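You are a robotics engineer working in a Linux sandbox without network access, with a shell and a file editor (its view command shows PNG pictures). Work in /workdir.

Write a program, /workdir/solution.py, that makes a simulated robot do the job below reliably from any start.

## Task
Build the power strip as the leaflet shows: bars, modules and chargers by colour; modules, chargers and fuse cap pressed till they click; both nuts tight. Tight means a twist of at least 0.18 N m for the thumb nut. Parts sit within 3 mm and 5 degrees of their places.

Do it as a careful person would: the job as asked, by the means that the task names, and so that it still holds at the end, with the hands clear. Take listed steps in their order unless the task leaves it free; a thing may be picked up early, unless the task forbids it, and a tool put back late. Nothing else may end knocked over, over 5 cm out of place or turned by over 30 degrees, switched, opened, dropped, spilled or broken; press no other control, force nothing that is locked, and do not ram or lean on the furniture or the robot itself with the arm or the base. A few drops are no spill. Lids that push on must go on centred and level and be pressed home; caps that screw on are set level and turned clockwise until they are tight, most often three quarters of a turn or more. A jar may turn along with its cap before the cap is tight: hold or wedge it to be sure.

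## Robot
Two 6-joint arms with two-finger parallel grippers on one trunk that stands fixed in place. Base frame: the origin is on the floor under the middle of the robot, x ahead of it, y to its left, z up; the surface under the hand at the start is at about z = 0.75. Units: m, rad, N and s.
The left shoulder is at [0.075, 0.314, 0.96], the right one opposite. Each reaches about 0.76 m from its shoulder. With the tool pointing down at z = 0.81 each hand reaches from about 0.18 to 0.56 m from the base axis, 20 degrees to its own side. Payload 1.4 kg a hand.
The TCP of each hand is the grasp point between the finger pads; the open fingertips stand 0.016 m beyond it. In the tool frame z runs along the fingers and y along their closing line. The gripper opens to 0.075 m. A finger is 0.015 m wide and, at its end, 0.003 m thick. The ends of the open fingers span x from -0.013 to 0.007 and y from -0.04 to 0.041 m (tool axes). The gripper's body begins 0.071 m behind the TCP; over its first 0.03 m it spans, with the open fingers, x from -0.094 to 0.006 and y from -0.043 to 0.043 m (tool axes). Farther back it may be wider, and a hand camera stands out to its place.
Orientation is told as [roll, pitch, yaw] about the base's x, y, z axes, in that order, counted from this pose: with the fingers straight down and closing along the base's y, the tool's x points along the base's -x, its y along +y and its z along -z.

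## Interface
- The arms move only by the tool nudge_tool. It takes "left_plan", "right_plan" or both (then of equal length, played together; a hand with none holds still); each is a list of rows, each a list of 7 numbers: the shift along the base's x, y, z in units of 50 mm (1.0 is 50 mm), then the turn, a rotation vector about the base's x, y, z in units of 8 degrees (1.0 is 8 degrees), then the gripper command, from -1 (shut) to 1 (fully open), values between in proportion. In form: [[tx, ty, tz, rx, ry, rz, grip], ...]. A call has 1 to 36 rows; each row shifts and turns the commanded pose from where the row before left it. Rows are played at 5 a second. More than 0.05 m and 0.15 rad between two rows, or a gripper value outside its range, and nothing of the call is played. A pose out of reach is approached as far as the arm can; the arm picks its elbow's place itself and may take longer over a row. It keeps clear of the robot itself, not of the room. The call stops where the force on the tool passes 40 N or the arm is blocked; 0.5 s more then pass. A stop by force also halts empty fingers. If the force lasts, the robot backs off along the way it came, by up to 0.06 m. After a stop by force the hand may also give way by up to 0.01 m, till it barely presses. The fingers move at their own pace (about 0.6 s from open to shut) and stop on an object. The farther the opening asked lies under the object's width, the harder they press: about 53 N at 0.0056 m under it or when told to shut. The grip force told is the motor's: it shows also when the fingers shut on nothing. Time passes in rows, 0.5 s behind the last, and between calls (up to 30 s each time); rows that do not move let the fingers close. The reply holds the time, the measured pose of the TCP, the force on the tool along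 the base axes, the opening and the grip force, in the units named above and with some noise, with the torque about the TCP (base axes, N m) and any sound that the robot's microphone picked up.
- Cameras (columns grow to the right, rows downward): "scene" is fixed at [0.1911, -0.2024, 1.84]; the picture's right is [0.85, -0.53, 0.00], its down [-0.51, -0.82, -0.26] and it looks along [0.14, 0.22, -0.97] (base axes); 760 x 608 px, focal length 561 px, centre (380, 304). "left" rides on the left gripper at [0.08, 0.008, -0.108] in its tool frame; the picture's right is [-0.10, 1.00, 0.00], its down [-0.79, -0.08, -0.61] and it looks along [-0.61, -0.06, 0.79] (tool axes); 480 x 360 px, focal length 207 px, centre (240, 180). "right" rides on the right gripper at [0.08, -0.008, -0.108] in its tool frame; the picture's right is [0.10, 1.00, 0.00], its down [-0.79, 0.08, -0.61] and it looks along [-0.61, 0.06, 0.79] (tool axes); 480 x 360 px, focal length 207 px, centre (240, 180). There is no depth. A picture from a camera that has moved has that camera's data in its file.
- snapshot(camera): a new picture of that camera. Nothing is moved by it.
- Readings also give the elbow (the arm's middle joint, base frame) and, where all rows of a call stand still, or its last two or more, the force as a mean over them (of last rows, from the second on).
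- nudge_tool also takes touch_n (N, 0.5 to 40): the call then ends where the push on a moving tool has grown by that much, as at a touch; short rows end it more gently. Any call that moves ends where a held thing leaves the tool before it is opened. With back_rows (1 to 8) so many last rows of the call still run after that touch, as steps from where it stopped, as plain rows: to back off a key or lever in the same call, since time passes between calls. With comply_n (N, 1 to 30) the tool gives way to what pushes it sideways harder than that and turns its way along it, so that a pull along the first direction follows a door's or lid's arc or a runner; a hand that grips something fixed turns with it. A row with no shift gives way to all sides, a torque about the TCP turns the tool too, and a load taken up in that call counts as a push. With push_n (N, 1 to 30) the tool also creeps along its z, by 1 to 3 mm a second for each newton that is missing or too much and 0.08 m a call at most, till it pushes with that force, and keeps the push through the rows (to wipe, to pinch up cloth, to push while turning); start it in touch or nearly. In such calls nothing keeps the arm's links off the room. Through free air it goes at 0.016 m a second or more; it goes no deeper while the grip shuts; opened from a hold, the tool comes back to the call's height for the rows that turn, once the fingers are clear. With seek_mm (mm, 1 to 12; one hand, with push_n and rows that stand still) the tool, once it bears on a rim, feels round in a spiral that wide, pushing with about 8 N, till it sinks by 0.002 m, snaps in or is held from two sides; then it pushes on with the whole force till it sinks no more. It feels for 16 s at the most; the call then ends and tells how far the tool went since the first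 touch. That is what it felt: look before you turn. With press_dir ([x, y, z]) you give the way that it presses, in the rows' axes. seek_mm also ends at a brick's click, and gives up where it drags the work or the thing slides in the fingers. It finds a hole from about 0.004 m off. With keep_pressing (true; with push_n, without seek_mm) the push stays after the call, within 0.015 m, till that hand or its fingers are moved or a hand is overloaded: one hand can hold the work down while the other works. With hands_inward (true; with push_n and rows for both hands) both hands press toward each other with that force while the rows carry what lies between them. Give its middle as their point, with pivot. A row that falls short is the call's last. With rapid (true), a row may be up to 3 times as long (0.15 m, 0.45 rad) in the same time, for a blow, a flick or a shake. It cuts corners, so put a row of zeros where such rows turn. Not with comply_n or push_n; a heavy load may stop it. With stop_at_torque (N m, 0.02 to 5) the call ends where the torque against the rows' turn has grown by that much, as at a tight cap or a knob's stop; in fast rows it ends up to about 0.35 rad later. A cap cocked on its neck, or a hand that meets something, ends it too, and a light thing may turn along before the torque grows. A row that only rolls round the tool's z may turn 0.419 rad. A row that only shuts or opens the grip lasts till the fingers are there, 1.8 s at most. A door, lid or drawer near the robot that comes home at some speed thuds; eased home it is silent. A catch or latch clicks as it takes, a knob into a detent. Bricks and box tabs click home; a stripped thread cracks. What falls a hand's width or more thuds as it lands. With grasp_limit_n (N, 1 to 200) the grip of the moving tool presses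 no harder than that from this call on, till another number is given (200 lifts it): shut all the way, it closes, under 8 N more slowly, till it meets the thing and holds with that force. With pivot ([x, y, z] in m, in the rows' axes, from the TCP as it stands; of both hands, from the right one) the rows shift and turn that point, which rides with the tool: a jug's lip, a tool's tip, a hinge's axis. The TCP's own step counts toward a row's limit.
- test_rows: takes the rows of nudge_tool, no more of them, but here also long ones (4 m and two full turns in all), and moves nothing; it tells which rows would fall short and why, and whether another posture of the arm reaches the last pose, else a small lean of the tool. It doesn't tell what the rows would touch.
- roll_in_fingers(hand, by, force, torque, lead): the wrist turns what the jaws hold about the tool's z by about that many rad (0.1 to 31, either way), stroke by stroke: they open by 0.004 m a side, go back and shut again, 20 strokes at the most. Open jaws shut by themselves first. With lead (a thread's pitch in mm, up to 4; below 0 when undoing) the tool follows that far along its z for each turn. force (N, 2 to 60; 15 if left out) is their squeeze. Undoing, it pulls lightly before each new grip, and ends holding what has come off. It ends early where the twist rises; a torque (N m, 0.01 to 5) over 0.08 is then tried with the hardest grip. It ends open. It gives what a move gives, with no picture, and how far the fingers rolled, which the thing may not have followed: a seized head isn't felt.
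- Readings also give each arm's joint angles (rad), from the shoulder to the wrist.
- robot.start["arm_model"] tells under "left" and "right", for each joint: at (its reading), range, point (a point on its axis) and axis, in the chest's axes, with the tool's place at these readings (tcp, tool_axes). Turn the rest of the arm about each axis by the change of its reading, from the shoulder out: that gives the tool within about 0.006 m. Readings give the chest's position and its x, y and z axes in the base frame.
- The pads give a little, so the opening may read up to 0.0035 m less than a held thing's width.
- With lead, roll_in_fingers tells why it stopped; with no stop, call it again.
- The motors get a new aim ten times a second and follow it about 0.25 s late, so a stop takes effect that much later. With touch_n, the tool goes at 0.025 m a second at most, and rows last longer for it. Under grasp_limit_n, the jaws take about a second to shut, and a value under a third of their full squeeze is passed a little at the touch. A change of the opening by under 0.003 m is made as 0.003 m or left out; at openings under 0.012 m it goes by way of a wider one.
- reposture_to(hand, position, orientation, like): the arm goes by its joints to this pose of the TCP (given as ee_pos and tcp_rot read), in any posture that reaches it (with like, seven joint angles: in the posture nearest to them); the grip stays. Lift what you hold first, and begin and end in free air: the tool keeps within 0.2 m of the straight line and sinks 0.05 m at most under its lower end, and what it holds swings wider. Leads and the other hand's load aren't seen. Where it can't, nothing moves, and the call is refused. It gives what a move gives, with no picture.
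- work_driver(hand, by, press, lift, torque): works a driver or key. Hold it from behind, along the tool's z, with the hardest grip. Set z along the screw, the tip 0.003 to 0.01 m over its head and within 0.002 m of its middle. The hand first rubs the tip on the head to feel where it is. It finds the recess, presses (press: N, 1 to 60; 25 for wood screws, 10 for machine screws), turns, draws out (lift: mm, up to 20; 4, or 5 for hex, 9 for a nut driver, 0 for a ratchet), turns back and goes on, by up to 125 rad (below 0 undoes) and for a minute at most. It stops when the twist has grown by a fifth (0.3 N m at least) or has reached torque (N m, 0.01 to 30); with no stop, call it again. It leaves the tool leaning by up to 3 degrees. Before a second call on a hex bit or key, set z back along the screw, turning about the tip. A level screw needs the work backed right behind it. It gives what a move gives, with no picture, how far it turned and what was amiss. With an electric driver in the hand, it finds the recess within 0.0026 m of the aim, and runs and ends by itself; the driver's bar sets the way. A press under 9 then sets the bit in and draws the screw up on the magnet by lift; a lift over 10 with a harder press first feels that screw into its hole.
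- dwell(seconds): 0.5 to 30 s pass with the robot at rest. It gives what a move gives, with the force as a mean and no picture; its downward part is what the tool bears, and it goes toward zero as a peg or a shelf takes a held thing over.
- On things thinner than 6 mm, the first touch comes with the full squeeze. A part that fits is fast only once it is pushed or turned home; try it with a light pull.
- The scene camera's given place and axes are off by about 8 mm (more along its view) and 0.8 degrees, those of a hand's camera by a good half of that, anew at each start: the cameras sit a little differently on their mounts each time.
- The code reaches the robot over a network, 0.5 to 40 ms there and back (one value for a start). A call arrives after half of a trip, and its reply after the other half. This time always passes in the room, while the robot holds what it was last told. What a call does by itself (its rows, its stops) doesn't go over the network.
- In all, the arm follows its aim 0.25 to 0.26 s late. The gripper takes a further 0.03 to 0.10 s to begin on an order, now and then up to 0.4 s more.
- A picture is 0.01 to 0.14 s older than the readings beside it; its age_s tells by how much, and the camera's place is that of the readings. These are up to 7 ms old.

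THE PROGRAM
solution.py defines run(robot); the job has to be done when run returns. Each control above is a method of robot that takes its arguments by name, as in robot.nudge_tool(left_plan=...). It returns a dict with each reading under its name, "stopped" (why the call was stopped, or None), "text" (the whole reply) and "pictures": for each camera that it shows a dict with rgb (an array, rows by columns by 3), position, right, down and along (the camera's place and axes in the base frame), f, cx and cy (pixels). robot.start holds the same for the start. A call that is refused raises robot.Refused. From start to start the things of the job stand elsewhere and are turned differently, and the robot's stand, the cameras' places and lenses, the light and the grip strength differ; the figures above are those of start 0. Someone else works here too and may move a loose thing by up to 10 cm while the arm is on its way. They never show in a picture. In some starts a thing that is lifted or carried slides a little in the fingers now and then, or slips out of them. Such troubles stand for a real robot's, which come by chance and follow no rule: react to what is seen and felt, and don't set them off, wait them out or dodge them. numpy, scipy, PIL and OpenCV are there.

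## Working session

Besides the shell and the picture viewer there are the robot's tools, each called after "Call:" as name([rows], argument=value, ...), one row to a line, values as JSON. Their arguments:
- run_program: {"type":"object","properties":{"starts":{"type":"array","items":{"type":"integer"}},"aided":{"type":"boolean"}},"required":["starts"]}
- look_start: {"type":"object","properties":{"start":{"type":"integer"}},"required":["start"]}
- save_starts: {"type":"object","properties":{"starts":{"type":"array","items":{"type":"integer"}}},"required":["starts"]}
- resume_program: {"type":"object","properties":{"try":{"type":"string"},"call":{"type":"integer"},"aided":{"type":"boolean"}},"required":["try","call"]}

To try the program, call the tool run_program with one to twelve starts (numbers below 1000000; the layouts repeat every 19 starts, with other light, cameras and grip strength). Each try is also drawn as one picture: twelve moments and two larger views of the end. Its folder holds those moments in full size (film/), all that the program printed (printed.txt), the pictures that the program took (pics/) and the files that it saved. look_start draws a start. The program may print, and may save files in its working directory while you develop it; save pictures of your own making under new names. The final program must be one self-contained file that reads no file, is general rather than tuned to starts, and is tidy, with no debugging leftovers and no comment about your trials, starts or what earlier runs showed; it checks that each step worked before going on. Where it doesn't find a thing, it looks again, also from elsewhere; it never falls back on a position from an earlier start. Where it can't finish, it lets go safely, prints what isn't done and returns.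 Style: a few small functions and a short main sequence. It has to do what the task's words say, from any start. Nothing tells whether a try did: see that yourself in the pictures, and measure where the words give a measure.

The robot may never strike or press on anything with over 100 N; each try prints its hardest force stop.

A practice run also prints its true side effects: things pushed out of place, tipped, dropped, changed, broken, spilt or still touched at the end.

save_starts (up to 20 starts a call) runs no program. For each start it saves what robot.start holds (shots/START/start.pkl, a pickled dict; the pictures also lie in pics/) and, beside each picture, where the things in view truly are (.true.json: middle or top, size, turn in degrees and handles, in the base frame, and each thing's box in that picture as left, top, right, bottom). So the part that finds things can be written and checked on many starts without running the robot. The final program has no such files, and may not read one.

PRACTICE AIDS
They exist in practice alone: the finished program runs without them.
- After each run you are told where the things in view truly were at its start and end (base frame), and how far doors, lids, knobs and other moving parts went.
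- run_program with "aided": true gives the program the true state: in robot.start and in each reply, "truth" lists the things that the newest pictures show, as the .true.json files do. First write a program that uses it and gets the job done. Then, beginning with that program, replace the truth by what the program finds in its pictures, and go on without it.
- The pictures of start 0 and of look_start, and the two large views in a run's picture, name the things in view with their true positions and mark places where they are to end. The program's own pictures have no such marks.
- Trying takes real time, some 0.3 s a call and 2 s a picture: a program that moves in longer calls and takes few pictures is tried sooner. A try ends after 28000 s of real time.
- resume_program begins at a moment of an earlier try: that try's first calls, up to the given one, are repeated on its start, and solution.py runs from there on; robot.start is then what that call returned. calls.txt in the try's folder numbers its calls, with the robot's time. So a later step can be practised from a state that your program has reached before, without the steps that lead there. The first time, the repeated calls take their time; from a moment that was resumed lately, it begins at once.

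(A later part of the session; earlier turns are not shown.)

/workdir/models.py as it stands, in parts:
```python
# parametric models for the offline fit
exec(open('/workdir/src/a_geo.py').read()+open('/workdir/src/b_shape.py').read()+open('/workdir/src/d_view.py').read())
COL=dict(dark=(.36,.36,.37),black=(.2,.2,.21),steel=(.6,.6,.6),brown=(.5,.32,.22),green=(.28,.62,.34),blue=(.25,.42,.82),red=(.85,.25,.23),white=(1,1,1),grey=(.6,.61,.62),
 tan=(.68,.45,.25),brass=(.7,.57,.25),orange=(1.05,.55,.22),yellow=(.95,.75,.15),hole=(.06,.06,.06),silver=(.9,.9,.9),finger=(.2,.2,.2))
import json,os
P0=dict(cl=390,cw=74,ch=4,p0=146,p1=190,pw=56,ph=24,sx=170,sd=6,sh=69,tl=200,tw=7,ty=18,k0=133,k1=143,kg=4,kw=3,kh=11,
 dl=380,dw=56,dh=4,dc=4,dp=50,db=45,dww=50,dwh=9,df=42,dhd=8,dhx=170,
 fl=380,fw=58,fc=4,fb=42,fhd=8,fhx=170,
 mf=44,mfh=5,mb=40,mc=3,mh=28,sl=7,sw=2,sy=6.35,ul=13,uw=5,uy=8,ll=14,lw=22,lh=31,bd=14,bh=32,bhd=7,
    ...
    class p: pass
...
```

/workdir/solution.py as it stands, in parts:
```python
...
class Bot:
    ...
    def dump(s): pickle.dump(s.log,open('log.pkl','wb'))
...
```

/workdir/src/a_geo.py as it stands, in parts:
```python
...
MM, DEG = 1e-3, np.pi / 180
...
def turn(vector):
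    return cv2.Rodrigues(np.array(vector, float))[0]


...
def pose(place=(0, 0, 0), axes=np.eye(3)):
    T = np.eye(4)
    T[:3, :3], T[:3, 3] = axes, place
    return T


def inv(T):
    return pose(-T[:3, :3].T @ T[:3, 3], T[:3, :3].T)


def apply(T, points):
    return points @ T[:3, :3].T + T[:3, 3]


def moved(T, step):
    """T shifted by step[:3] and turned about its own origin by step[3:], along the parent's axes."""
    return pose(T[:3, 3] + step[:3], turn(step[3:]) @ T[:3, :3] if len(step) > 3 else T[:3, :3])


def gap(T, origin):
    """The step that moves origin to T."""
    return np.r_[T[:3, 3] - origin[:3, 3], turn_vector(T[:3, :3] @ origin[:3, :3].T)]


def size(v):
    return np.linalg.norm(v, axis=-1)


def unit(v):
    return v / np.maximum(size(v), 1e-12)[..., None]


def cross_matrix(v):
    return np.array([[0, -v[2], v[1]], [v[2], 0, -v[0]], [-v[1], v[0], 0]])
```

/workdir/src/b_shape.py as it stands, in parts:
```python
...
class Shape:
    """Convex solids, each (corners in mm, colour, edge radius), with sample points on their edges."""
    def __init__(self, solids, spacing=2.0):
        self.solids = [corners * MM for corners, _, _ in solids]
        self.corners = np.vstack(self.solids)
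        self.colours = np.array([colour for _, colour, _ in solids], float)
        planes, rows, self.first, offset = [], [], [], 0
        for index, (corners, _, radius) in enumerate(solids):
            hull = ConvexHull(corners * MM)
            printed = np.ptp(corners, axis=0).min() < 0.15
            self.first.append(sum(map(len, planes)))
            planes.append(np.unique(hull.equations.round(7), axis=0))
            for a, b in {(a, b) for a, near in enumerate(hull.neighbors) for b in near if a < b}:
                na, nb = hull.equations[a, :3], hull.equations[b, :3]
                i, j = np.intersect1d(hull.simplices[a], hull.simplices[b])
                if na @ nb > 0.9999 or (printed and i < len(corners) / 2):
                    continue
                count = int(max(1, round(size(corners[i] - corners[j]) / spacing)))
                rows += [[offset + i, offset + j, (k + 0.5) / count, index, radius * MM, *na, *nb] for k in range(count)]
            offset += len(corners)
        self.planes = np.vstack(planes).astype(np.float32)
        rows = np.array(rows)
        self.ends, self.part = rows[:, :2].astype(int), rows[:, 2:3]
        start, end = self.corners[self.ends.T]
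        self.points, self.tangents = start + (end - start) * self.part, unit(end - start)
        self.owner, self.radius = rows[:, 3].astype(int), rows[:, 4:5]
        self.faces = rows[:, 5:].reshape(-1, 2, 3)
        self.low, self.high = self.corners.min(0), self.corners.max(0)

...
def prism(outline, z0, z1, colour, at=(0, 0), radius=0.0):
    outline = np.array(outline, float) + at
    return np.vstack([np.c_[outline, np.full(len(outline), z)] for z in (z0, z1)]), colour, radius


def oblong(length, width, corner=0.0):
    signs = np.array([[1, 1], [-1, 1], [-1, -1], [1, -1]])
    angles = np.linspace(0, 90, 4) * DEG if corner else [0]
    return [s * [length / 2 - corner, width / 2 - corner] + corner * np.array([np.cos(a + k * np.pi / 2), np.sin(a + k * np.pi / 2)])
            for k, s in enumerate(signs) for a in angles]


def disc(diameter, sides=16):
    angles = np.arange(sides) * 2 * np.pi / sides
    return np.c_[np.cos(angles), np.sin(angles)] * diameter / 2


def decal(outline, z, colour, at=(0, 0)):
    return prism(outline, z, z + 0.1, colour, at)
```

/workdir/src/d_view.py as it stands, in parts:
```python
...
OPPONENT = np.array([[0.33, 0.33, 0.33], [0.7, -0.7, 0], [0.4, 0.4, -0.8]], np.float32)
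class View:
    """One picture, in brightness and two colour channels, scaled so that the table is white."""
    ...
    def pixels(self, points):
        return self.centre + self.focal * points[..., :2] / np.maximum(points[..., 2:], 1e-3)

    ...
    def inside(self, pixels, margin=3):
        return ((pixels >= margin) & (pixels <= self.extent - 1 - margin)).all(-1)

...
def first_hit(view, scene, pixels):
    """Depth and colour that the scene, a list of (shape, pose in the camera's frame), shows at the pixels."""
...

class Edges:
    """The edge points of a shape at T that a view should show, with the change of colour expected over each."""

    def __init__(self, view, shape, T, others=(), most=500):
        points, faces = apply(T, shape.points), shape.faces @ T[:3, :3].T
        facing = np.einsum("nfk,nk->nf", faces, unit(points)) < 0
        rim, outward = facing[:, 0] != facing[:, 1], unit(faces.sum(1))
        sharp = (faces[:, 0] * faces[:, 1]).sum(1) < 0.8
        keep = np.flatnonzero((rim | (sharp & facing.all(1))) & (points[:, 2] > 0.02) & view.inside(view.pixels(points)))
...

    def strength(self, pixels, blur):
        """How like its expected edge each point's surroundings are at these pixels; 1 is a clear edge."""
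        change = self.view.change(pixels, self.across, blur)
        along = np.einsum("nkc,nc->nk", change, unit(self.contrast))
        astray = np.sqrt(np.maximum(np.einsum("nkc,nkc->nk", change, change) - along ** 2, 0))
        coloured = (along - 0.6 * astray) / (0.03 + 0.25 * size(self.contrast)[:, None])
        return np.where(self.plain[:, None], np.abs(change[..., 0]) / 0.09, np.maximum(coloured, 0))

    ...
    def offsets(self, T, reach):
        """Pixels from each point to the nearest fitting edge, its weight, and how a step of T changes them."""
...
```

View /workdir/v/a.png

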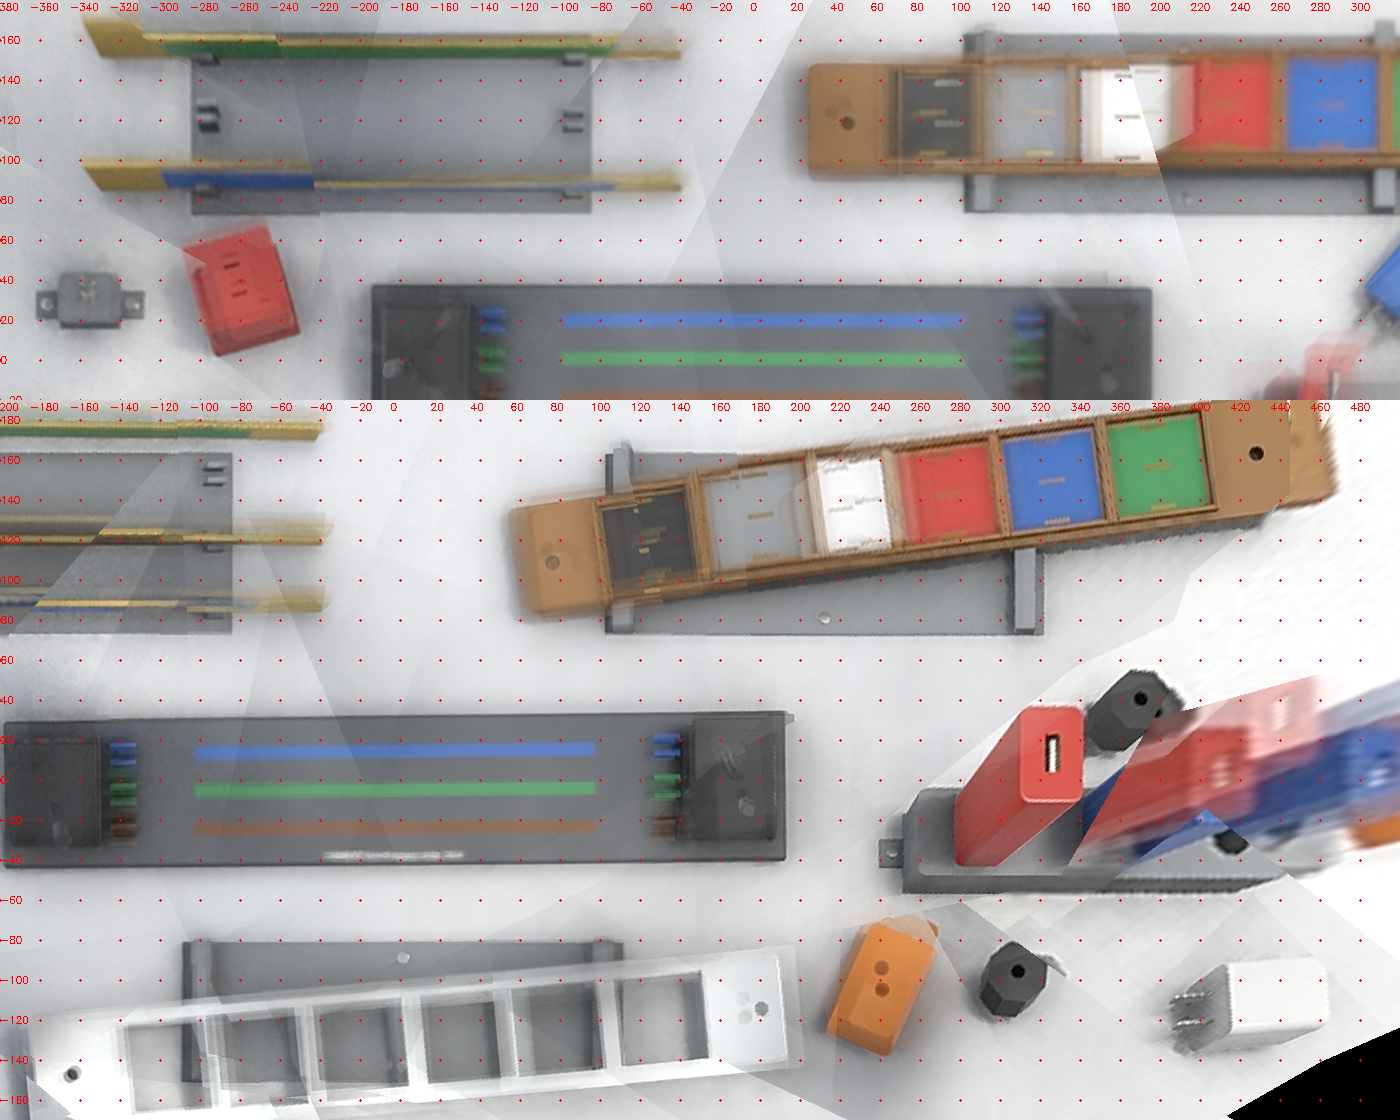

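```bash
cd /workdir; cat > src/c_parts.py <<'E'
COLOURS = {
    "slate": (0.38, 0.38, 0.39), "black": (0.22, 0.22, 0.23), "hole": (0.04, 0.04, 0.04), "grey": (0.58, 0.59, 0.60),
    "silver": (0.92, 0.92, 0.92), "white": (0.98, 0.98, 0.98), "brown": (0.50, 0.30, 0.19), "green": (0.24, 0.55, 0.29),
    "blue": (0.22, 0.38, 0.74), "red": (0.78, 0.24, 0.22), "tan": (0.66, 0.44, 0.25), "brass": (0.68, 0.55, 0.25),
    "orange": (1.0, 0.53, 0.22), "yellow": (0.90, 0.70, 0.15), "chrome": (0.7, 0.7, 0.7)}
BARS = {"brown": -19, "green": 0, "blue": 19}
BAYS = {"black": -125, "grey": -75, "white": -25, "red": 25, "blue": 75, "green": 125}
CHARGERS = ("white", "red", "blue")
ENDS = (-1, 1)
STUD, STUD_TOP = 172, 69


def chassis_solids():
    solids = [prism(oblong(390, 74), 0, 6, "slate")]
    for end in ENDS:
        solids += [prism(oblong(43.5, 57.5), 6, 26, "black", (end * 168.2, 0)),
                   prism(disc(5.1, 12), 26, STUD_TOP - 1, "chrome", (end * STUD, 0))]
    for colour, y in BARS.items():
        solids.append(decal(oblong(200, 6.2), 6, colour, (0, y)))
        solids += [prism(oblong(12, 3), 6, 14.5, colour, (end * 135.3, y + side * 3.8)) for end in ENDS for side in ENDS]
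    return solids


def bar_solids(colour):
    return [prism(oblong(289, 3), -9, 9, "brass", radius=1), prism(oblong(220, 3.2), -5.4, 5.4, colour)]


def deck_solids():
    solids = [prism(oblong(380, 56, 4), 0, 4, "tan")]
    for end in ENDS:
        solids += [decal(disc(6.2, 12), 4, "hole", (end * STUD, 0)), prism(oblong(299, 2), 4, 9, "tan", (0, end * 23.5)),
                   prism(oblong(2, 45), 4, 9, "tan", (end * 148.5, 0))]
    solids += [prism(oblong(5, 45), 4, 9, "tan", (x, 0)) for x in range(-100, 101, 50)]
    return solids + [decal(oblong(42.5, 42.5), 4, colour, (x, 0)) for colour, x in BAYS.items()]


def module_solids(colour):
    tops = {"black": [prism(disc(13.6), 28, 32, "black"), decal(disc(7.4, 12), 32, "hole")],
            "grey": [prism(oblong(15.6, 23.7), 28, 30.5, "red")],
            "green": [decal(oblong(4.6, 12.4), 28, "hole", (8 * end, 0)) for end in ENDS]}
    slots = [decal(oblong(7, 2.4), 28, "hole", (0, 6.35 * end)) for end in ENDS]
    body = [prism(oblong(44, 44), 0, 4, colour, radius=1), prism(oblong(40, 40, 3), 4, 28, colour, radius=0.5)]
    return body + tops.get(colour, slots)


def plate_solids():
    solids = [prism(oblong(8.7, 41.3), 0, 4, "silver", (x, 0)) for x in range(-100, 101, 50)]
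    for end in ENDS:
        outline = [p for p in oblong(380, 58, 4) if p[0] * end > 0] + [(end * 145.65, side * 29) for side in ENDS]
        solids += [prism(outline, 0, 4, "silver"), decal(disc(6.2, 12), 4, "slate", (end * STUD, 0)),
                   prism(oblong(291.3, 8.35), 0, 4, "silver", (0, end * 24.825))]
    return solids


def charger_solids(colour):
    blades = [prism(oblong(6.3, 1.5), -16, 0, "chrome", (0, 6.35 * end)) for end in ENDS]
    return [prism(oblong(22, 33, 3), 0, 44, colour, radius=0.7), decal(oblong(5, 12.5), 44, "hole"), *blades]


def stand_solids(width):
    return [prism(oblong(220, width), 0, 2, "grey")] + [prism(oblong(10, width), 2, 12, "grey", (100 * end, 0)) for end in ENDS]


def rack_solids():
    return [prism(oblong(200, 90), 0, 2, "grey")] + [
        prism(oblong(10, 2.5), 2, 8, "slate", (91 * end, y + side * 3.2)) for end in ENDS for side in ENDS for y in (-33, 0, 33)]


def holder_solids(length, width, height, holes):
    tabs = [prism(oblong(12, 14), 0, 2, "grey", (end * (length / 2 + 6), 0)) for end in ENDS]
    return [prism(oblong(length, width, 4), 0, height, "grey"), *tabs] + [decal(disc(17), height, "black", (x, 0)) for x in holes]


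def finger_solids(side):
    """Levels from the tip up: z, then x of the far and near edge, then y of the inner and outer face."""
    levels = [(15, -4.2, 6.3, 0.2, 2.7), (-12.1, -29, 6.5, 0.9, 7.6), (-51.3, -65, 6.9, 3.3, 23.8), (-69, -72, 5, 4, 25.3)]
    rings = [[(x, side * y, z) for x in xy[:2] for y in xy[2:]] for z, *xy in levels]
    return [(np.array(a + b), "black", 0) for a, b in zip(rings, rings[1:])]


SHAPES = {name: Shape(solids) for name, solids in {
    "chassis": chassis_solids(), "deck": deck_solids(), "face plate": plate_solids(),
    **{colour + " bar": bar_solids(colour) for colour in BARS},
    **{colour + " module": module_solids(colour) for colour in BAYS},
    **{colour + " charger": charger_solids(colour) for colour in CHARGERS},
    "end block": [prism(oblong(34, 56, 4), 0, 20, "orange", radius=0.7), decal(disc(6.2, 12), 20, "hole")],
    "thumb nut": [prism(disc(28.6, 8), 0, 16, "black"), decal(disc(5.8, 12), 16, "hole")],
    "fuse": [prism(disc(6.3, 12), 0, 32, "chrome")], "fuse cap": [prism(disc(21, 24), 0, 24, "yellow", radius=0.5)],
    "bar rack": rack_solids(), "deck stand": stand_solids(90), "plate stand": stand_solids(70),
    "fuse holder": holder_solids(30, 26, 12, []), "charger holder": holder_solids(165, 40, 18, [-55, 0, 55])}.items()}
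FINGERS = {side: Shape(finger_solids(side)) for side in ENDS}
PALM = Shape([prism(oblong(100, 90), -125, -66, "black", (-44, 0))])
FINGER_OUTLINE = np.array([(-44.8, 2.1, -29.1), (-16.7, 0.2, 1.2), (-4.2, 0.2, 15.05), (6.05, 0.33, 15), (6.3, 2.73, 14.95),
                           (6.5, 7.63, -12.2), (6.9, 23.75, -51.4), (4.1, 25.3, -66.5)]) * MM


E
python3 - <<'E'
s=open('src/b_shape.py').read()
s=s.replace("np.array([colour for _, colour, _ in solids], float)","np.array([COLOURS[colour] for _, colour, _ in solids])")
open('src/b_shape.py','w').write(s)
s=open('models.py').read()
s=s.replace("import json,os","import json,os\nclass _C(dict):\n    def __missing__(s,k): return k\nCOLOURS=_C(chrome=(.7,.7,.7))")
open('models.py','w').write(s)
s=open('src/d_view.py').read()
a=s.index('class Edges:'); b=s.index('    def strength')
s=s[:a]+'''def visible_edges(view, shape, T, others=(), most=500):
    """The edge points of a shape at T that nothing hides from the view."""
    points, faces = apply(T, shape.points), shape.faces @ T[:3, :3].T
    facing = np.einsum("nfk,nk->nf", faces, points) < 0
    rim, outward = facing[:, 0] != facing[:, 1], unit(faces.sum(1))
    sharp = (faces[:, 0] * faces[:, 1]).sum(1) < 0.8
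    keep = np.flatnonzero((rim | (sharp & facing.all(1))) & (points[:, 2] > 0.02) & view.inside(view.pixels(points)))
    keep = keep[np.argsort(np.random.default_rng(0).random(len(keep)) * points[keep, 2] ** 2)[:3 * most]]
    points, outward, radius = points[keep], outward[keep], shape.radius[keep] * sharp[keep, None]
    side = unit(np.cross(points, shape.tangents[keep] @ T[:3, :3].T))
    side *= np.where((side * outward).sum(1) < 0, -1, 1)[:, None]
    across = unit(side[:, :2])
    probes = view.pixels(points) + np.array([-1.3, -0.25, 0.25, 1.3])[:, None, None] * across
    depth, colour = first_hit(view, [(shape, T), *others], probes.reshape(-1, 2))
    depth, colour = depth.reshape(4, -1) - points[:, 2], colour.reshape(4, -1, 3)
    slack = 1.5 * points[:, 2] / view.focal
    contrast = (colour[2] + colour[3] - colour[0] - colour[1]) / 2 @ OPPONENT.T
    bend = np.abs(depth[0] - depth[1] - depth[2] + depth[3]) + np.abs(depth[1] - depth[2] - (depth[0] - depth[3]) / 5.2)
    own = (colour[1] == shape.colours[shape.owner[keep]]).all(1)
    good = own & (depth[1:3].min(0) > -slack) & (depth.min(0) > -6 * slack) & ((size(contrast) > 0.05) | (bend > 0.4 * slack))
    contrast[(colour[1:3] == COLOURS["chrome"]).all(2).any(0)] = 0
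    points += radius * (np.where(rim[keep, None], side, outward) - 1.41 * outward)
    good = np.flatnonzero(good)[:most]
    return Edges(view, apply(inv(T), points[good]), across[good], contrast[good], keep[good])


class Edges:
    """Edge points of one thing, their normals in a view, and the change of colour expected over each."""

    def __init__(self, view, points, across, contrast, index=None):
        self.view, self.points, self.across, self.contrast = view, points, across, contrast.astype(np.float32)
        self.plain, self.index = size(contrast) < 0.16, index
        self.weight = np.where(self.plain, 0.4, 1.0)

'''+s[b:]+'''def best_guess(view, shape, T, spread, others):
    """The best-fitting of many poses drawn around T with this covariance, narrowed down round by round."""
    random, root = np.random.default_rng(1), np.linalg.cholesky(spread + 1e-14 * np.eye(6))
    mean, shrunk, best = np.zeros(6), np.eye(6), T
    for _ in range(7):
        edges = visible_edges(view, shape, best, others, 160)
        if len(edges.points) < 10:
            break
        draws = mean + np.vstack([np.zeros(6), random.normal(size=(700, 6))]) @ shrunk.T
        poses = many_moved(T, draws @ root.T)
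        scatter = np.median([size(view.pixels(poses[:, :3, :3] @ p + poses[:, :3, 3]).std(0)) for p in edges.points[:9]])
        scores = edges.scores(poses, float(np.clip(np.round(scatter / 3), 1, 4))) - 0.002 * size(draws) ** 2
        order = np.argsort(-scores)[:30]
        mean, best = draws[order[0]], poses[order[0]]
        if scatter < 2.5:
            break
        shrunk = np.linalg.cholesky(np.cov(draws[order].T) + 0.05 * shrunk @ shrunk.T)
    return best


def fit_shape(view, shape, expected, spread, others):
    """Fits a shape to a view. Gives its pose, the share of edges found, and the evidence as (information, pull)."""
    T, prior = best_guess(view, shape, expected, spread, others), np.linalg.inv(spread + 1e-14 * np.eye(6))
    for reaches in ((3, 2.5), (2, 1.5, 1.5)):
        edges = visible_edges(view, shape, T, others)
        if len(edges.points) < 10:
            return T, 0.0, None
        for reach in reaches:
            offset, weight, slope = edges.offsets(T, reach)
            share = edges.weight @ ((weight > 0) & (np.abs(offset) < 0.9)) / edges.weight.sum()
            weight = weight / (1 + (3 * offset / reach) ** 2) * 3 / (1 + len(weight) / 250)
            information, pull = slope.T @ (slope * weight[:, None]), slope.T @ (weight * offset)
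            pull += information @ gap(T, expected)
            T = moved(expected, np.linalg.solve(information + prior, pull))
    return T, share, (information, pull)


'''
open('src/d_view.py','w').write(s)
s=open('src/a_geo.py').read()
s=s.replace('''def gap(''','''def many_moved(T, steps):
    poses = np.tile(T, (len(steps), 1, 1))
    poses[:, :3, 3] += steps[:, :3]
    poses[:, :3, :3] = Rotation.from_rotvec(steps[:, 3:]).as_matrix() @ T[:3, :3]
    return poses


def gap(''')
s=s.replace('''def inv(T):''','''def turned(axis, degrees):
    return pose(axes=turn(axis * degrees * DEG))


def shifted(x=0.0, y=0.0, z=0.0):
    """A shift given in millimetres."""
    return pose(np.array([x, y, z]) * MM)


def inv(T):''')
s=s.replace('''def cross_matrix(v):
    return np.array([[0, -v[2], v[1]], [v[2], 0, -v[0]], [-v[1], v[0], 0]])
''','''def cross_matrix(v):
    return np.array([[0, -v[2], v[1]], [v[2], 0, -v[0]], [-v[1], v[0], 0]])


def carried(origin, place):
    """How a step of a frame at origin moves a frame at place that rides on it."""
    matrix = np.eye(6)
    matrix[:3, 3:] = cross_matrix(origin[:3, 3] - place[:3, 3])
    return matrix


def both(axes):
    return np.kron(np.eye(2), axes)


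def doubt(mm, degrees):
    """Standard deviations of a pose."""
    return np.r_[np.ones(3) * mm * MM, np.ones(3) * degrees * DEG]
''')
open('src/a_geo.py','w').write(s)
E
cat > src/e_arm.py <<'E'
# ---------------------------------------------------------------- arms

DOWN = pose(axes=np.diag([-1.0, 1.0, -1.0]))
UPPER_ARM, FOREARM, ELBOW_BEND, WRIST = 0.264, np.hypot(0.245, 0.06), np.arctan2(0.06, 0.245), 0.074
WRIST_TO_TOOL = np.array([0.044, 0, 0.1663])
JOINT_LOW, JOINT_HIGH = np.array([[-2.0, -1.0, 0.45, -1.535, -1.535, -2.059], [2.0, 2.059, 2.75, 1.535, 1.535, 2.059]])
FRICTION = np.array([0.12, 0.3, 0.25, 0.2, 0.25, 0.25]) * DEG
OPEN = 0.075


def forward(side, q):
    """Tool pose for the joint angles, which all count about the base's positive axes when the tool hangs down."""
    elbow, pitch = q[1] + q[2] - ELBOW_BEND, q[1] + q[2] + q[3] - np.pi
    out = 0.02 + UPPER_ARM * np.sin(q[1]) + FOREARM * np.sin(elbow) - WRIST * np.sin(pitch)
    up = UPPER_ARM * np.cos(q[1]) + FOREARM * np.cos(elbow) - WRIST * np.cos(pitch)
    axes = turn(Z * q[0]) @ turn(Y * pitch) @ turn(X * q[4]) @ turn(Z * q[5]) @ DOWN[:3, :3]
    return pose(axes @ WRIST_TO_TOOL + [0.06 + out * np.cos(q[0]), 0.3 * side + out * np.sin(q[0]), 0.96 + up], axes)


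def backward(side, T):
    """Joint angles for one or many tool poses; beyond its reach the arm comes out stretched."""
    wrist = T[..., :3, 3] - T[..., :3, :3] @ WRIST_TO_TOOL - [0.06, 0.3 * side, 0.96]
    heading = np.arctan2(wrist[..., 1], wrist[..., 0])
    cos, sin, axes = np.cos(heading)[..., None], np.sin(heading)[..., None], T[..., :3, :3] @ DOWN[:3, :3]
    ahead, left = cos * axes[..., 0, :] + sin * axes[..., 1, :], cos * axes[..., 1, :] - sin * axes[..., 0, :]
    pitch = np.arctan2(ahead[..., 2], axes[..., 2, 2])
    out, up = size(wrist[..., :2]) - 0.02 + WRIST * np.sin(pitch), wrist[..., 2] + WRIST * np.cos(pitch)
    bend = np.arccos(np.clip((out ** 2 + up ** 2 - UPPER_ARM ** 2 - FOREARM ** 2) / (2 * UPPER_ARM * FOREARM), -1, 1))
    shoulder = np.arctan2(out, up) - np.arctan2(FOREARM * np.sin(bend), UPPER_ARM + FOREARM * np.cos(bend))
    return np.stack([heading, shoulder, bend + ELBOW_BEND, pitch - shoulder - bend - ELBOW_BEND + np.pi,
                     np.arcsin(np.clip(-left[..., 2], -1, 1)), np.arctan2(left[..., 0], left[..., 1])], -1)


def joint_room(q):
    return np.minimum(q - JOINT_LOW, JOINT_HIGH - q).min(-1)


def hand_pose(place, yaw=0.0, pitch=0.0, roll=0.0):
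    """Fingers down, then pitched so that they point away from the camera's side, then turned; in degrees."""
    return pose(place) @ turned(Z, yaw) @ turned(X, roll) @ turned(Y, -pitch) @ DOWN


class Arm:
    """An arm's readings, and its estimated errors: of its base, joint zeros, sag, play and tool, and a passing rest."""
    ERRORS = np.r_[doubt((10, 5, 6), 0.6), np.array([0.6, 0.8, 0.8, 3.5, 1.5, 1.8, 0.5, 0.5, 0.5, 0.05]) * DEG,
                   doubt((0.7, 0.7, 2), 0.3), doubt(0.9, 0.2)]

    def __init__(self, name, start):
        self.name, self.side = name, 1 if name == "left" else -1
        self.error, self.play, self.q, self.slot = np.zeros(len(self.ERRORS)), 0.0, np.zeros(6), None
        self.read(start)
        picture = start["pictures"][name]
        axes = Rotation.from_matrix(np.c_[picture["right"], picture["down"], picture["along"]]).as_matrix()
        self.mount = inv(self.reading) @ pose(picture["position"], axes)
        self.aim, self.opening, self.squeeze, self.held = self.reading, OPEN, 200, None

    def read(self, reply):
        axes = Rotation.from_euler("xyz", reply[self.name + "_tcp_rot"]).as_matrix()
        self.reading = pose(reply[self.name + "_ee_pos"], axes) @ DOWN
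        q = backward(self.side, self.reading)
        self.play, self.q = np.clip(self.play + (q[0] - self.q[0]) / (0.15 * DEG), -1, 1), q
        self.width = reply[self.name + "_gripper_width"]
        self.force = np.array(reply.get(self.name + "_mean force", reply[self.name + "_ft_force"]))

    def where(self, q=None, error=None):
        """Where the tool truly is at these joint readings."""
        q, e = self.q if q is None else q, self.error if error is None else error
        pitch = q[1] + q[2] + q[3] - np.pi
        q = q + e[6:12] + [-(0.12 * DEG + e[15]) * self.play, DEG + e[12] * (np.sin(q[1]) - 0.7), 0,
                           -(0.7 * DEG + e[13]) * np.sin(pitch), -(0.9 * DEG + e[14]) * np.sin(q[4]), 0]
        foot = pose([0.06, 0.3 * self.side, 0.92])
        base = moved(foot, e[:6] - [0, 0, 0, 0, 1.2 * DEG, 0]) @ inv(foot)
        return moved(base @ forward(self.side, q) @ moved(np.eye(4), e[16:22]), e[22:])

    def reading_for(self, T):
        """The pose that the motors read when the tool truly is at T."""
        reading = T @ inv(self.where()) @ self.reading
        for _ in range(4):
            q = backward(self.side, reading)
            reading = T @ inv(self.where(q)) @ forward(self.side, q)
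        return reading

    def slopes(self, count):
        slopes, here = np.zeros((6, count)), self.where()
        nudged = np.array([self.where(error=self.error + 1e-5 * e) for e in np.eye(len(self.error))])
        spins = nudged[:, :3, :3] @ here[:3, :3].T
        slopes[:, self.slot] = np.c_[nudged[:, :3, 3] - here[:3, 3], spins[:, [2, 0, 1], [1, 2, 0]]].T / 1e-5
        return slopes

    def absorb(self, step):
        self.error = self.error + step

    def hand(self):
        """The gripper's shapes in the tool's frame."""
        return [(PALM, np.eye(4))] + [(FINGERS[side], pose(Y * side * self.width / 2)) for side in ENDS]


def finger_edges(view, width, mount):
    counts = (size(np.diff(FINGER_OUTLINE, axis=0)) / MM).astype(int) + 2
    pairs = list(zip(FINGER_OUTLINE, FINGER_OUTLINE[1:], counts))
    points = np.vstack([a + (b - a) * (np.arange(n)[:, None] + 0.5) / n for a, b, n in pairs]) + Y * width / 2
    tangents = np.vstack([np.tile(b - a, (n, 1)) for a, b, n in pairs])
    points, tangents = np.vstack([points, points * [1, -1, 1]]), np.vstack([-tangents, tangents * [1, -1, 1]])
    across = unit(np.cross(apply(inv(mount), points), tangents @ mount[:3, :3])[:, :2])
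    return Edges(view, points, across, np.tile([0.5, 0, 0], (len(points), 1)))


def fit_mount(shots, told):
    """The camera's true place on the hand, from pictures of the fingers at several openings, and how well it fits."""
    spread = doubt(6, 0.5)
    draws = np.random.default_rng(2).normal(size=(4000, 6)) * doubt(6, 0.01)
    poses = np.linalg.inv(many_moved(told, draws))
    mount = inv(poses[np.argmax(sum(finger_edges(view, width, told).scores(poses, 3.0) for view, width in shots))])
    for reach in (6, 5, 4, 3, 2, 2, 1.5, 1.5):
        found = [finger_edges(view, width, mount).offsets(inv(mount), reach) for view, width in shots]
        offset, weight, slope = map(np.concatenate, zip(*found))
        slope = -slope @ both(mount[:3, :3].T) @ carried(mount, np.eye(4))
        weight = 3 * weight / (1 + (3 * offset / reach) ** 2)
        mount = moved(mount, np.linalg.solve(slope.T @ (slope * weight[:, None]) + np.diag(spread ** -2),
                                             slope.T @ (weight * offset) + gap(told, mount) / spread ** 2))
    return mount, np.mean((weight > 0) & (np.abs(offset) < 0.8))


E
cat > src/f_world.py <<'E'
# ---------------------------------------------------------------- what is known

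class Part:
    """A thing, with its pose on its parent: the table (None), the chassis or an arm."""

    def __init__(self, name, local):
        self.name, self.kind, self.shape = name, name.split()[-1], SHAPES[name]
        self.parent, self.local, self.slot = None, local, None

    def where(self):
        return self.parent.where() @ self.local if self.parent else self.local

    def slopes(self, count):
        above = self.parent.where() if self.parent else np.eye(4)
        slopes = carried(above, self.where()) @ self.parent.slopes(count) if self.parent else np.zeros((6, count))
        slopes[:, self.slot] = both(above[:3, :3])
        return slopes

    def absorb(self, step):
        self.local = moved(self.local, step)


class World:
    """A Kalman filter over the errors of both arms and the poses of all parts."""

    def __init__(self, start):
        self.cov, self.parts = np.zeros((0, 0)), []
        self.arms = [self.enrol(Arm(name, start), Arm.ERRORS) for name in ("left", "right")]

    def enrol(self, item, spread):
        item.slot = len(self.cov) + np.arange(len(spread))
        self.cov = np.pad(self.cov, (0, len(spread)))
        self.cov[item.slot, item.slot] = spread ** 2
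        return item

    def add(self, name, T, spread):
        self.parts.append(self.enrol(Part(name, T), spread))
        return self.parts[-1]

    def loosen(self, item, spread, keep=1.0):
        """Makes a part's pose, or an arm's passing error, less certain."""
        slot = item.slot[-6:]
        self.cov[slot] *= keep
        self.cov[:, slot] *= keep
        self.cov[slot, slot] += spread ** 2

    def put(self, part, parent, local, spread):
        part.parent, part.local = parent, local
        self.loosen(part, spread, keep=0)

    def relative(self, part, frame, offset=np.eye(4)):
        """A part's pose seen from a frame (an arm, a part or the table), and its slopes over the filter's state."""
        origin, T, slopes = frame.where() if frame else np.eye(4), part.where(), part.slopes(len(self.cov))
        if frame:
            slopes = slopes - carried(origin, T) @ frame.slopes(len(self.cov))
        return inv(origin @ offset) @ T, both((origin @ offset)[:3, :3].T) @ slopes

    def attach(self, part, parent, spread):
        change = np.eye(len(self.cov))
        part.local, change[part.slot] = self.relative(part, parent)
        part.parent, self.cov = parent, change @ self.cov @ change.T
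        self.loosen(part, spread)

    def correct(self, slopes, information, pull):
        gain = self.cov @ slopes.T @ np.linalg.inv(np.eye(6) + information @ slopes @ self.cov @ slopes.T)
        self.cov = self.cov - gain @ information @ slopes @ self.cov
        self.cov = (self.cov + self.cov.T) / 2
        for item in self.arms + self.parts:
            item.absorb((gain @ pull)[item.slot])

    def expect(self, part, local, spread):
        """Takes in that a part must lie near this pose on its parent."""
        self.correct(np.eye(len(self.cov))[part.slot], np.diag(spread ** -2), gap(local, part.local) / spread ** 2)

    def read(self, reply):
        for arm in self.arms:
            before = arm.reading
            arm.read(reply)
            way = size(gap(arm.reading, before) * [1, 1, 1, 0.2, 0.2, 0.2])
            keep = np.exp(-way / 0.08)
            arm.error[-6:] *= keep
            self.loosen(arm, Arm.ERRORS[-6:] * np.sqrt(1 - keep ** 2 + min(way / (5 * MM), 0.3)), keep)

    def scene(self, camera, without=None):
        """All shapes with their poses in a camera's frame."""
        hands = [(shape, arm.where() @ T) for arm in self.arms for shape, T in arm.hand()]
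        return [(shape, inv(camera) @ T) for shape, T in hands + [(p.shape, p.where()) for p in self.parts if p is not without]]

    def see(self, arm, view, part, slips=()):
        """Updates a part from a picture and gives the share of its edges found; None where it is out of sight.

        Slips are further doubts about its pose, taken on only where they fit the picture clearly better."""
        T, slopes = self.relative(part, arm, arm.mount)
        others = self.scene(arm.where() @ arm.mount, part)
        edges = visible_edges(view, part.shape, T, others)
        if len(edges.points) < min(len(part.shape.points) / 30, 60):
            return None
        spread, own = slopes @ self.cov @ slopes.T, slopes[:, part.slot]
        floor = np.diag(doubt(0.12, 0.04) ** 2) + np.outer(*[np.r_[unit(T[:3, 3]), 0, 0, 0] * 0.03 * MM / size(part.shape.high)] * 2)
        _, share, evidence = fit_shape(view, part.shape, T, spread + floor, others)
        taken = np.zeros(6)
        for slip in slips:
            if share < 0.85:
                _, other, found = fit_shape(view, part.shape, T, spread + floor + own * slip ** 2 @ own.T, others)
                if other > share + 0.08:
                    share, evidence, taken = other, found, slip
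        if share >= SEEN:
            self.loosen(part, taken)
            soften = np.linalg.inv(np.eye(6) + evidence[0] @ floor)
            self.correct(slopes, soften @ evidence[0], soften @ evidence[1])
        note("see", arm.name, part.name, len(edges.points), round(share, 2), taken.any(), gap(self.relative(part, arm, arm.mount)[0], T))  #D
        return share


SEEN = 0.5


E
cat > src/g_motion.py <<'E'
# ---------------------------------------------------------------- moving

class Trouble(Exception):
    """A step did not work."""


def lerp(start, end, stride, swing=6 * DEG):
    """Poses along the straight way, without its start."""
    step = gap(end, start)
    count = int(max(1, np.ceil(size(step[:3]) / stride), np.ceil(size(step[3:]) / swing)))
    return [moved(start, step * (k + 1) / count) for k in range(count)]


class Rig:
    """The robot together with what is known of its surroundings."""

    def __init__(self, robot):
        self.robot, self.world = robot, World(robot.start)
        self.arms, self.heard, self.chassis = self.world.arms, "", None

    def play(self, arm, aims, rest=1, **options):
        """Sends the arm's aim through these poses, then rests for some rows. Gives why it stopped early, if it did."""
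        grip = float(np.clip(2 * arm.opening / OPEN - 1, -1, 1))
        steps = [gap(b, a) / doubt(50, 8) for a, b in zip([arm.aim] + aims, aims)] + [np.zeros(6)] * rest
        rows = [[*map(float, step.round(5)), grip] for step in steps]
        for first in range(0, len(rows), 36):
            reply = self.robot.nudge_tool(**{arm.name + "_plan": rows[first:first + 36]}, **options)
            self.world.read(reply)
            self.heard += reply["text"]
            if reply["stopped"]:
                break
        arm.aim = arm.reading if reply["stopped"] or "push_n" in options else ([arm.aim] + aims)[-1]
        played(arm, rows, options, reply)  #D
        return reply["stopped"]

    def follow(self, arm, readings, rest=1, **options):
        """Moves through free air along these readings, aiming each joint ahead by what its friction takes."""
        joints = np.vstack([arm.q, backward(arm.side, np.array(readings))])
        lead = backward(arm.side, arm.aim) - arm.q
        aims = []
        for before, q in zip(joints, joints[1:]):
            lead = np.clip(lead + 2 * (q - before), -FRICTION, FRICTION)
            aims += lerp(([arm.aim] + aims)[-1], forward(arm.side, q + lead), 0.049, 0.149)
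        stopped = self.play(arm, aims, rest, **options)
        if not stopped and np.abs(np.diff(joints, axis=0)).sum() > 3 * DEG:
            arm.aim = moved(arm.aim, 0.5 * gap(forward(arm.side, arm.q + lead), arm.aim))
        return stopped

    def line(self, arm, T, stride=0.02, rest=1, **options):
        return self.follow(arm, lerp(arm.reading, arm.reading_for(T), stride), rest, **options)

    def swing(self, arm, T, rest=1):
        """Moves by the joints."""
        goal = backward(arm.side, arm.reading_for(T))
        count = int(np.abs((goal - arm.q) * [2, 2, 2, 1.3, 1.3, 1]).max() / 0.12) + 1
        return self.follow(arm, [forward(arm.side, q) for q in np.linspace(arm.q, goal, count + 1)[1:]], rest)

    def grip(self, arm, opening, squeeze=200):
        arm.opening = opening
        self.play(arm, [], 2, grasp_limit_n=squeeze)

    def view(self, arm):
        picture = self.robot.snapshot(camera=arm.name)["pictures"][arm.name]
        shot(self, arm, picture)  #D
        return View(picture)


E
cat > src/dbg.py <<'E'
import pickle, copy
_LOG = []
_SHOTS = []
np.set_printoptions(precision=1, suppress=True, linewidth=200)
def note(*a):
    if not _LOG: _LOG.append(open('log.txt', 'w'))
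    a = [(x / doubt(1, 1)) if isinstance(x, np.ndarray) and x.shape == (6,) else round(float(x), 4) if isinstance(x, (float, np.floating)) else x for x in a]
    print(*a, file=_LOG[0], flush=True)
_CALLS = [0]
_TRUTH = {}
class Spy:
    def __init__(s, r): s.r = r; s.start = r.start; s.Refused = r.Refused
    def __getattr__(s, n):
        def f(**k):
            _CALLS[0] += 1
            r = getattr(s.r, n)(**k)
            if 'truth' in r: _TRUTH['t'] = r['truth']
            return r
        return f
def played(arm, rows, options, reply):
    extra = [l for l in reply['text'].split('\n') if not l.startswith(('left_', 'right_', 'chest', 'clock', 'left joints', 'right joints'))]
    note('#%d' % _CALLS[0], reply['clock'], arm.name[0], len(rows), options or '', 'at', arm.where()[:3, 3] * 1e3, 'lag', gap(arm.aim, arm.reading)[:3] * 1e3, 'F', arm.force, 'w', arm.width * 1e3, *extra)
def shot(rig, arm, picture):
    w = rig.world
    _SHOTS.append(dict(call=_CALLS[0], arm=arm.name, pic={**picture, 'rgb': cv2.imencode('.png', picture['rgb'])[1]}, truth=_TRUTH.get('t'), cov=w.cov.astype(np.float64),
        arms=[{k: copy.copy(v) if k != 'held' else (w.parts.index(v) if v else None) for k, v in a.__dict__.items()} for a in w.arms],
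        parts=[dict(name=p.name, local=p.local.copy(), slot=p.slot, parent=None if p.parent is None else (w.arms + w.parts).index(p.parent)) for p in w.parts]))
    note('#%d' % _CALLS[0], 'shot', len(_SHOTS) - 1, arm.name)
    with open('shots.pkl', 'ab') as f: pickle.dump(_SHOTS[-1], f)
    _SHOTS[-1] = None


E
cat > build.py <<'E'
#!/usr/bin/env python3
# build.py [main-file] [--final] [-o out]
import sys,glob,re
args=[a for a in sys.argv[1:] if not a.startswith('-')]
files=sorted(glob.glob('/workdir/src/[a-y]_*.py'))
body=''.join(open(f).read() for f in files)
main=open(args[0] if args else '/workdir/src/z_main.py').read()
if '--final' in sys.argv:
    out=''.join(l for l in (body+main).splitlines(True) if not l.rstrip().endswith('#D'))
else:
    out=body+open('/workdir/src/dbg.py').read()+main
open(args[1] if len(args)>1 else '/workdir/solution.py','w').write(out)
E
cat > exp/e5.py <<'E'
def run(robot):
    robot=Spy(robot); rig=Rig(robot)
    c=np.array(robot.start['truth'][0]['centre'])
    for arm in rig.arms:
        rig.swing(arm,hand_pose([.26,arm.side*.50,.95],arm.side*20))
    for arm in rig.arms:
        s=arm.side
        arm.opening=0
        for x,y,z,yaw,pitch in ((.27,.56,.93,0,-8),(.45,.54,.93,0,2),(.5,.33,.93,0,2),(.30,.33,.93,0,-8),(.30,.10,.95,0,-8),(.44,.08,.95,0,2)):
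            rig.swing(arm,hand_pose([x,s*y,z],s*yaw,pitch),rest=2); rig.view(arm)
        for x,y,z,yaw,pitch in ((.02,.06,.88,0,20),(-.03,.10,.88,-80,10),(-.05,.02,.90,-130,5),(-.03,.12,.88,45,5)):
            T=hand_pose([min(c[0]+x,.47),np.clip(c[1]*s+y,.06,1)*s,z],s*yaw,pitch)
            note(joint_room(backward(s,T)))
            rig.swing(arm,T,rest=2); rig.view(arm)
        rig.swing(arm,hand_pose([.36,s*.45,.86],0,-20))
        shots=[]
        for w in (.015,.045,.075):
            rig.grip(arm,w); shots.append((rig.view(arm),arm.width))
        t=time.time(); M,share=fit_mount(shots,arm.mount); note('mount',gap(M,arm.mount),share,time.time()-t)
        rig.swing(arm,hand_pose([.26,arm.side*.50,.95],arm.side*20))
E
python3 build.py exp/e5.py; time python3 -c "
from solution import *
q=np.array([.3,.6,1.4,1.2,.3,-1]); print(backward(1,forward(1,q))-q); print({n:len(s.points) for n,s in SHAPES.items()})
for x,y,z,yaw,pitch in ((.27,.56,.93,0,-8),(.45,.54,.93,0,2),(.5,.33,.93,0,2),(.30,.33,.93,0,-8),(.30,.10,.95,0,-8),(.44,.08,.95,0,2),(.36,.45,.86,0,-20),(.26,.5,.95,20,0)): print(backward(1,hand_pose([x,y,z],yaw,pitch))/DEG)
"
```

```text
[ 0. -0.  0.  0.  0.  0.]
{'chassis': 3174, 'deck': 3368, 'face plate': 2220, 'brown bar': 1088, 'green bar': 1088, 'blue bar': 1088, 'black module': 612, 'grey module': 620, 'white module': 556, 'red module': 556, 'blue module': 556, 'green module': 568, 'white charger': 576, 'red charger': 576, 'blue charger': 576, 'end block': 344, 'thumb nut': 156, 'fuse': 216, 'fuse cap': 336, 'bar rack': 1016, 'deck stand': 1064, 'plate stand': 944, 'fuse holder': 312, 'charger holder': 752}
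[ 43.2  26.4  85.2  74.3   5.5 -42.9]
[ 29.3  60.7  24.   93.6  -1.  -29.3]
[ 3.6 52.5 39.6 85.9 -0.1 -3.6]
[  5.6  11.5 105.3  71.2   0.8  -5.5]
[-33.1  23.1  85.4  78.2  -4.4  32.9]
[-27.7  51.8  36.2  90.2   0.9  27.7]
[ 20.6  45.5  75.3  78.    6.9 -19.5]
[ 41.7  11.5  98.7  69.8  -0.  -21.7]
real	0m1.132s
user	0m0.777s
sys	0m0.160s
```

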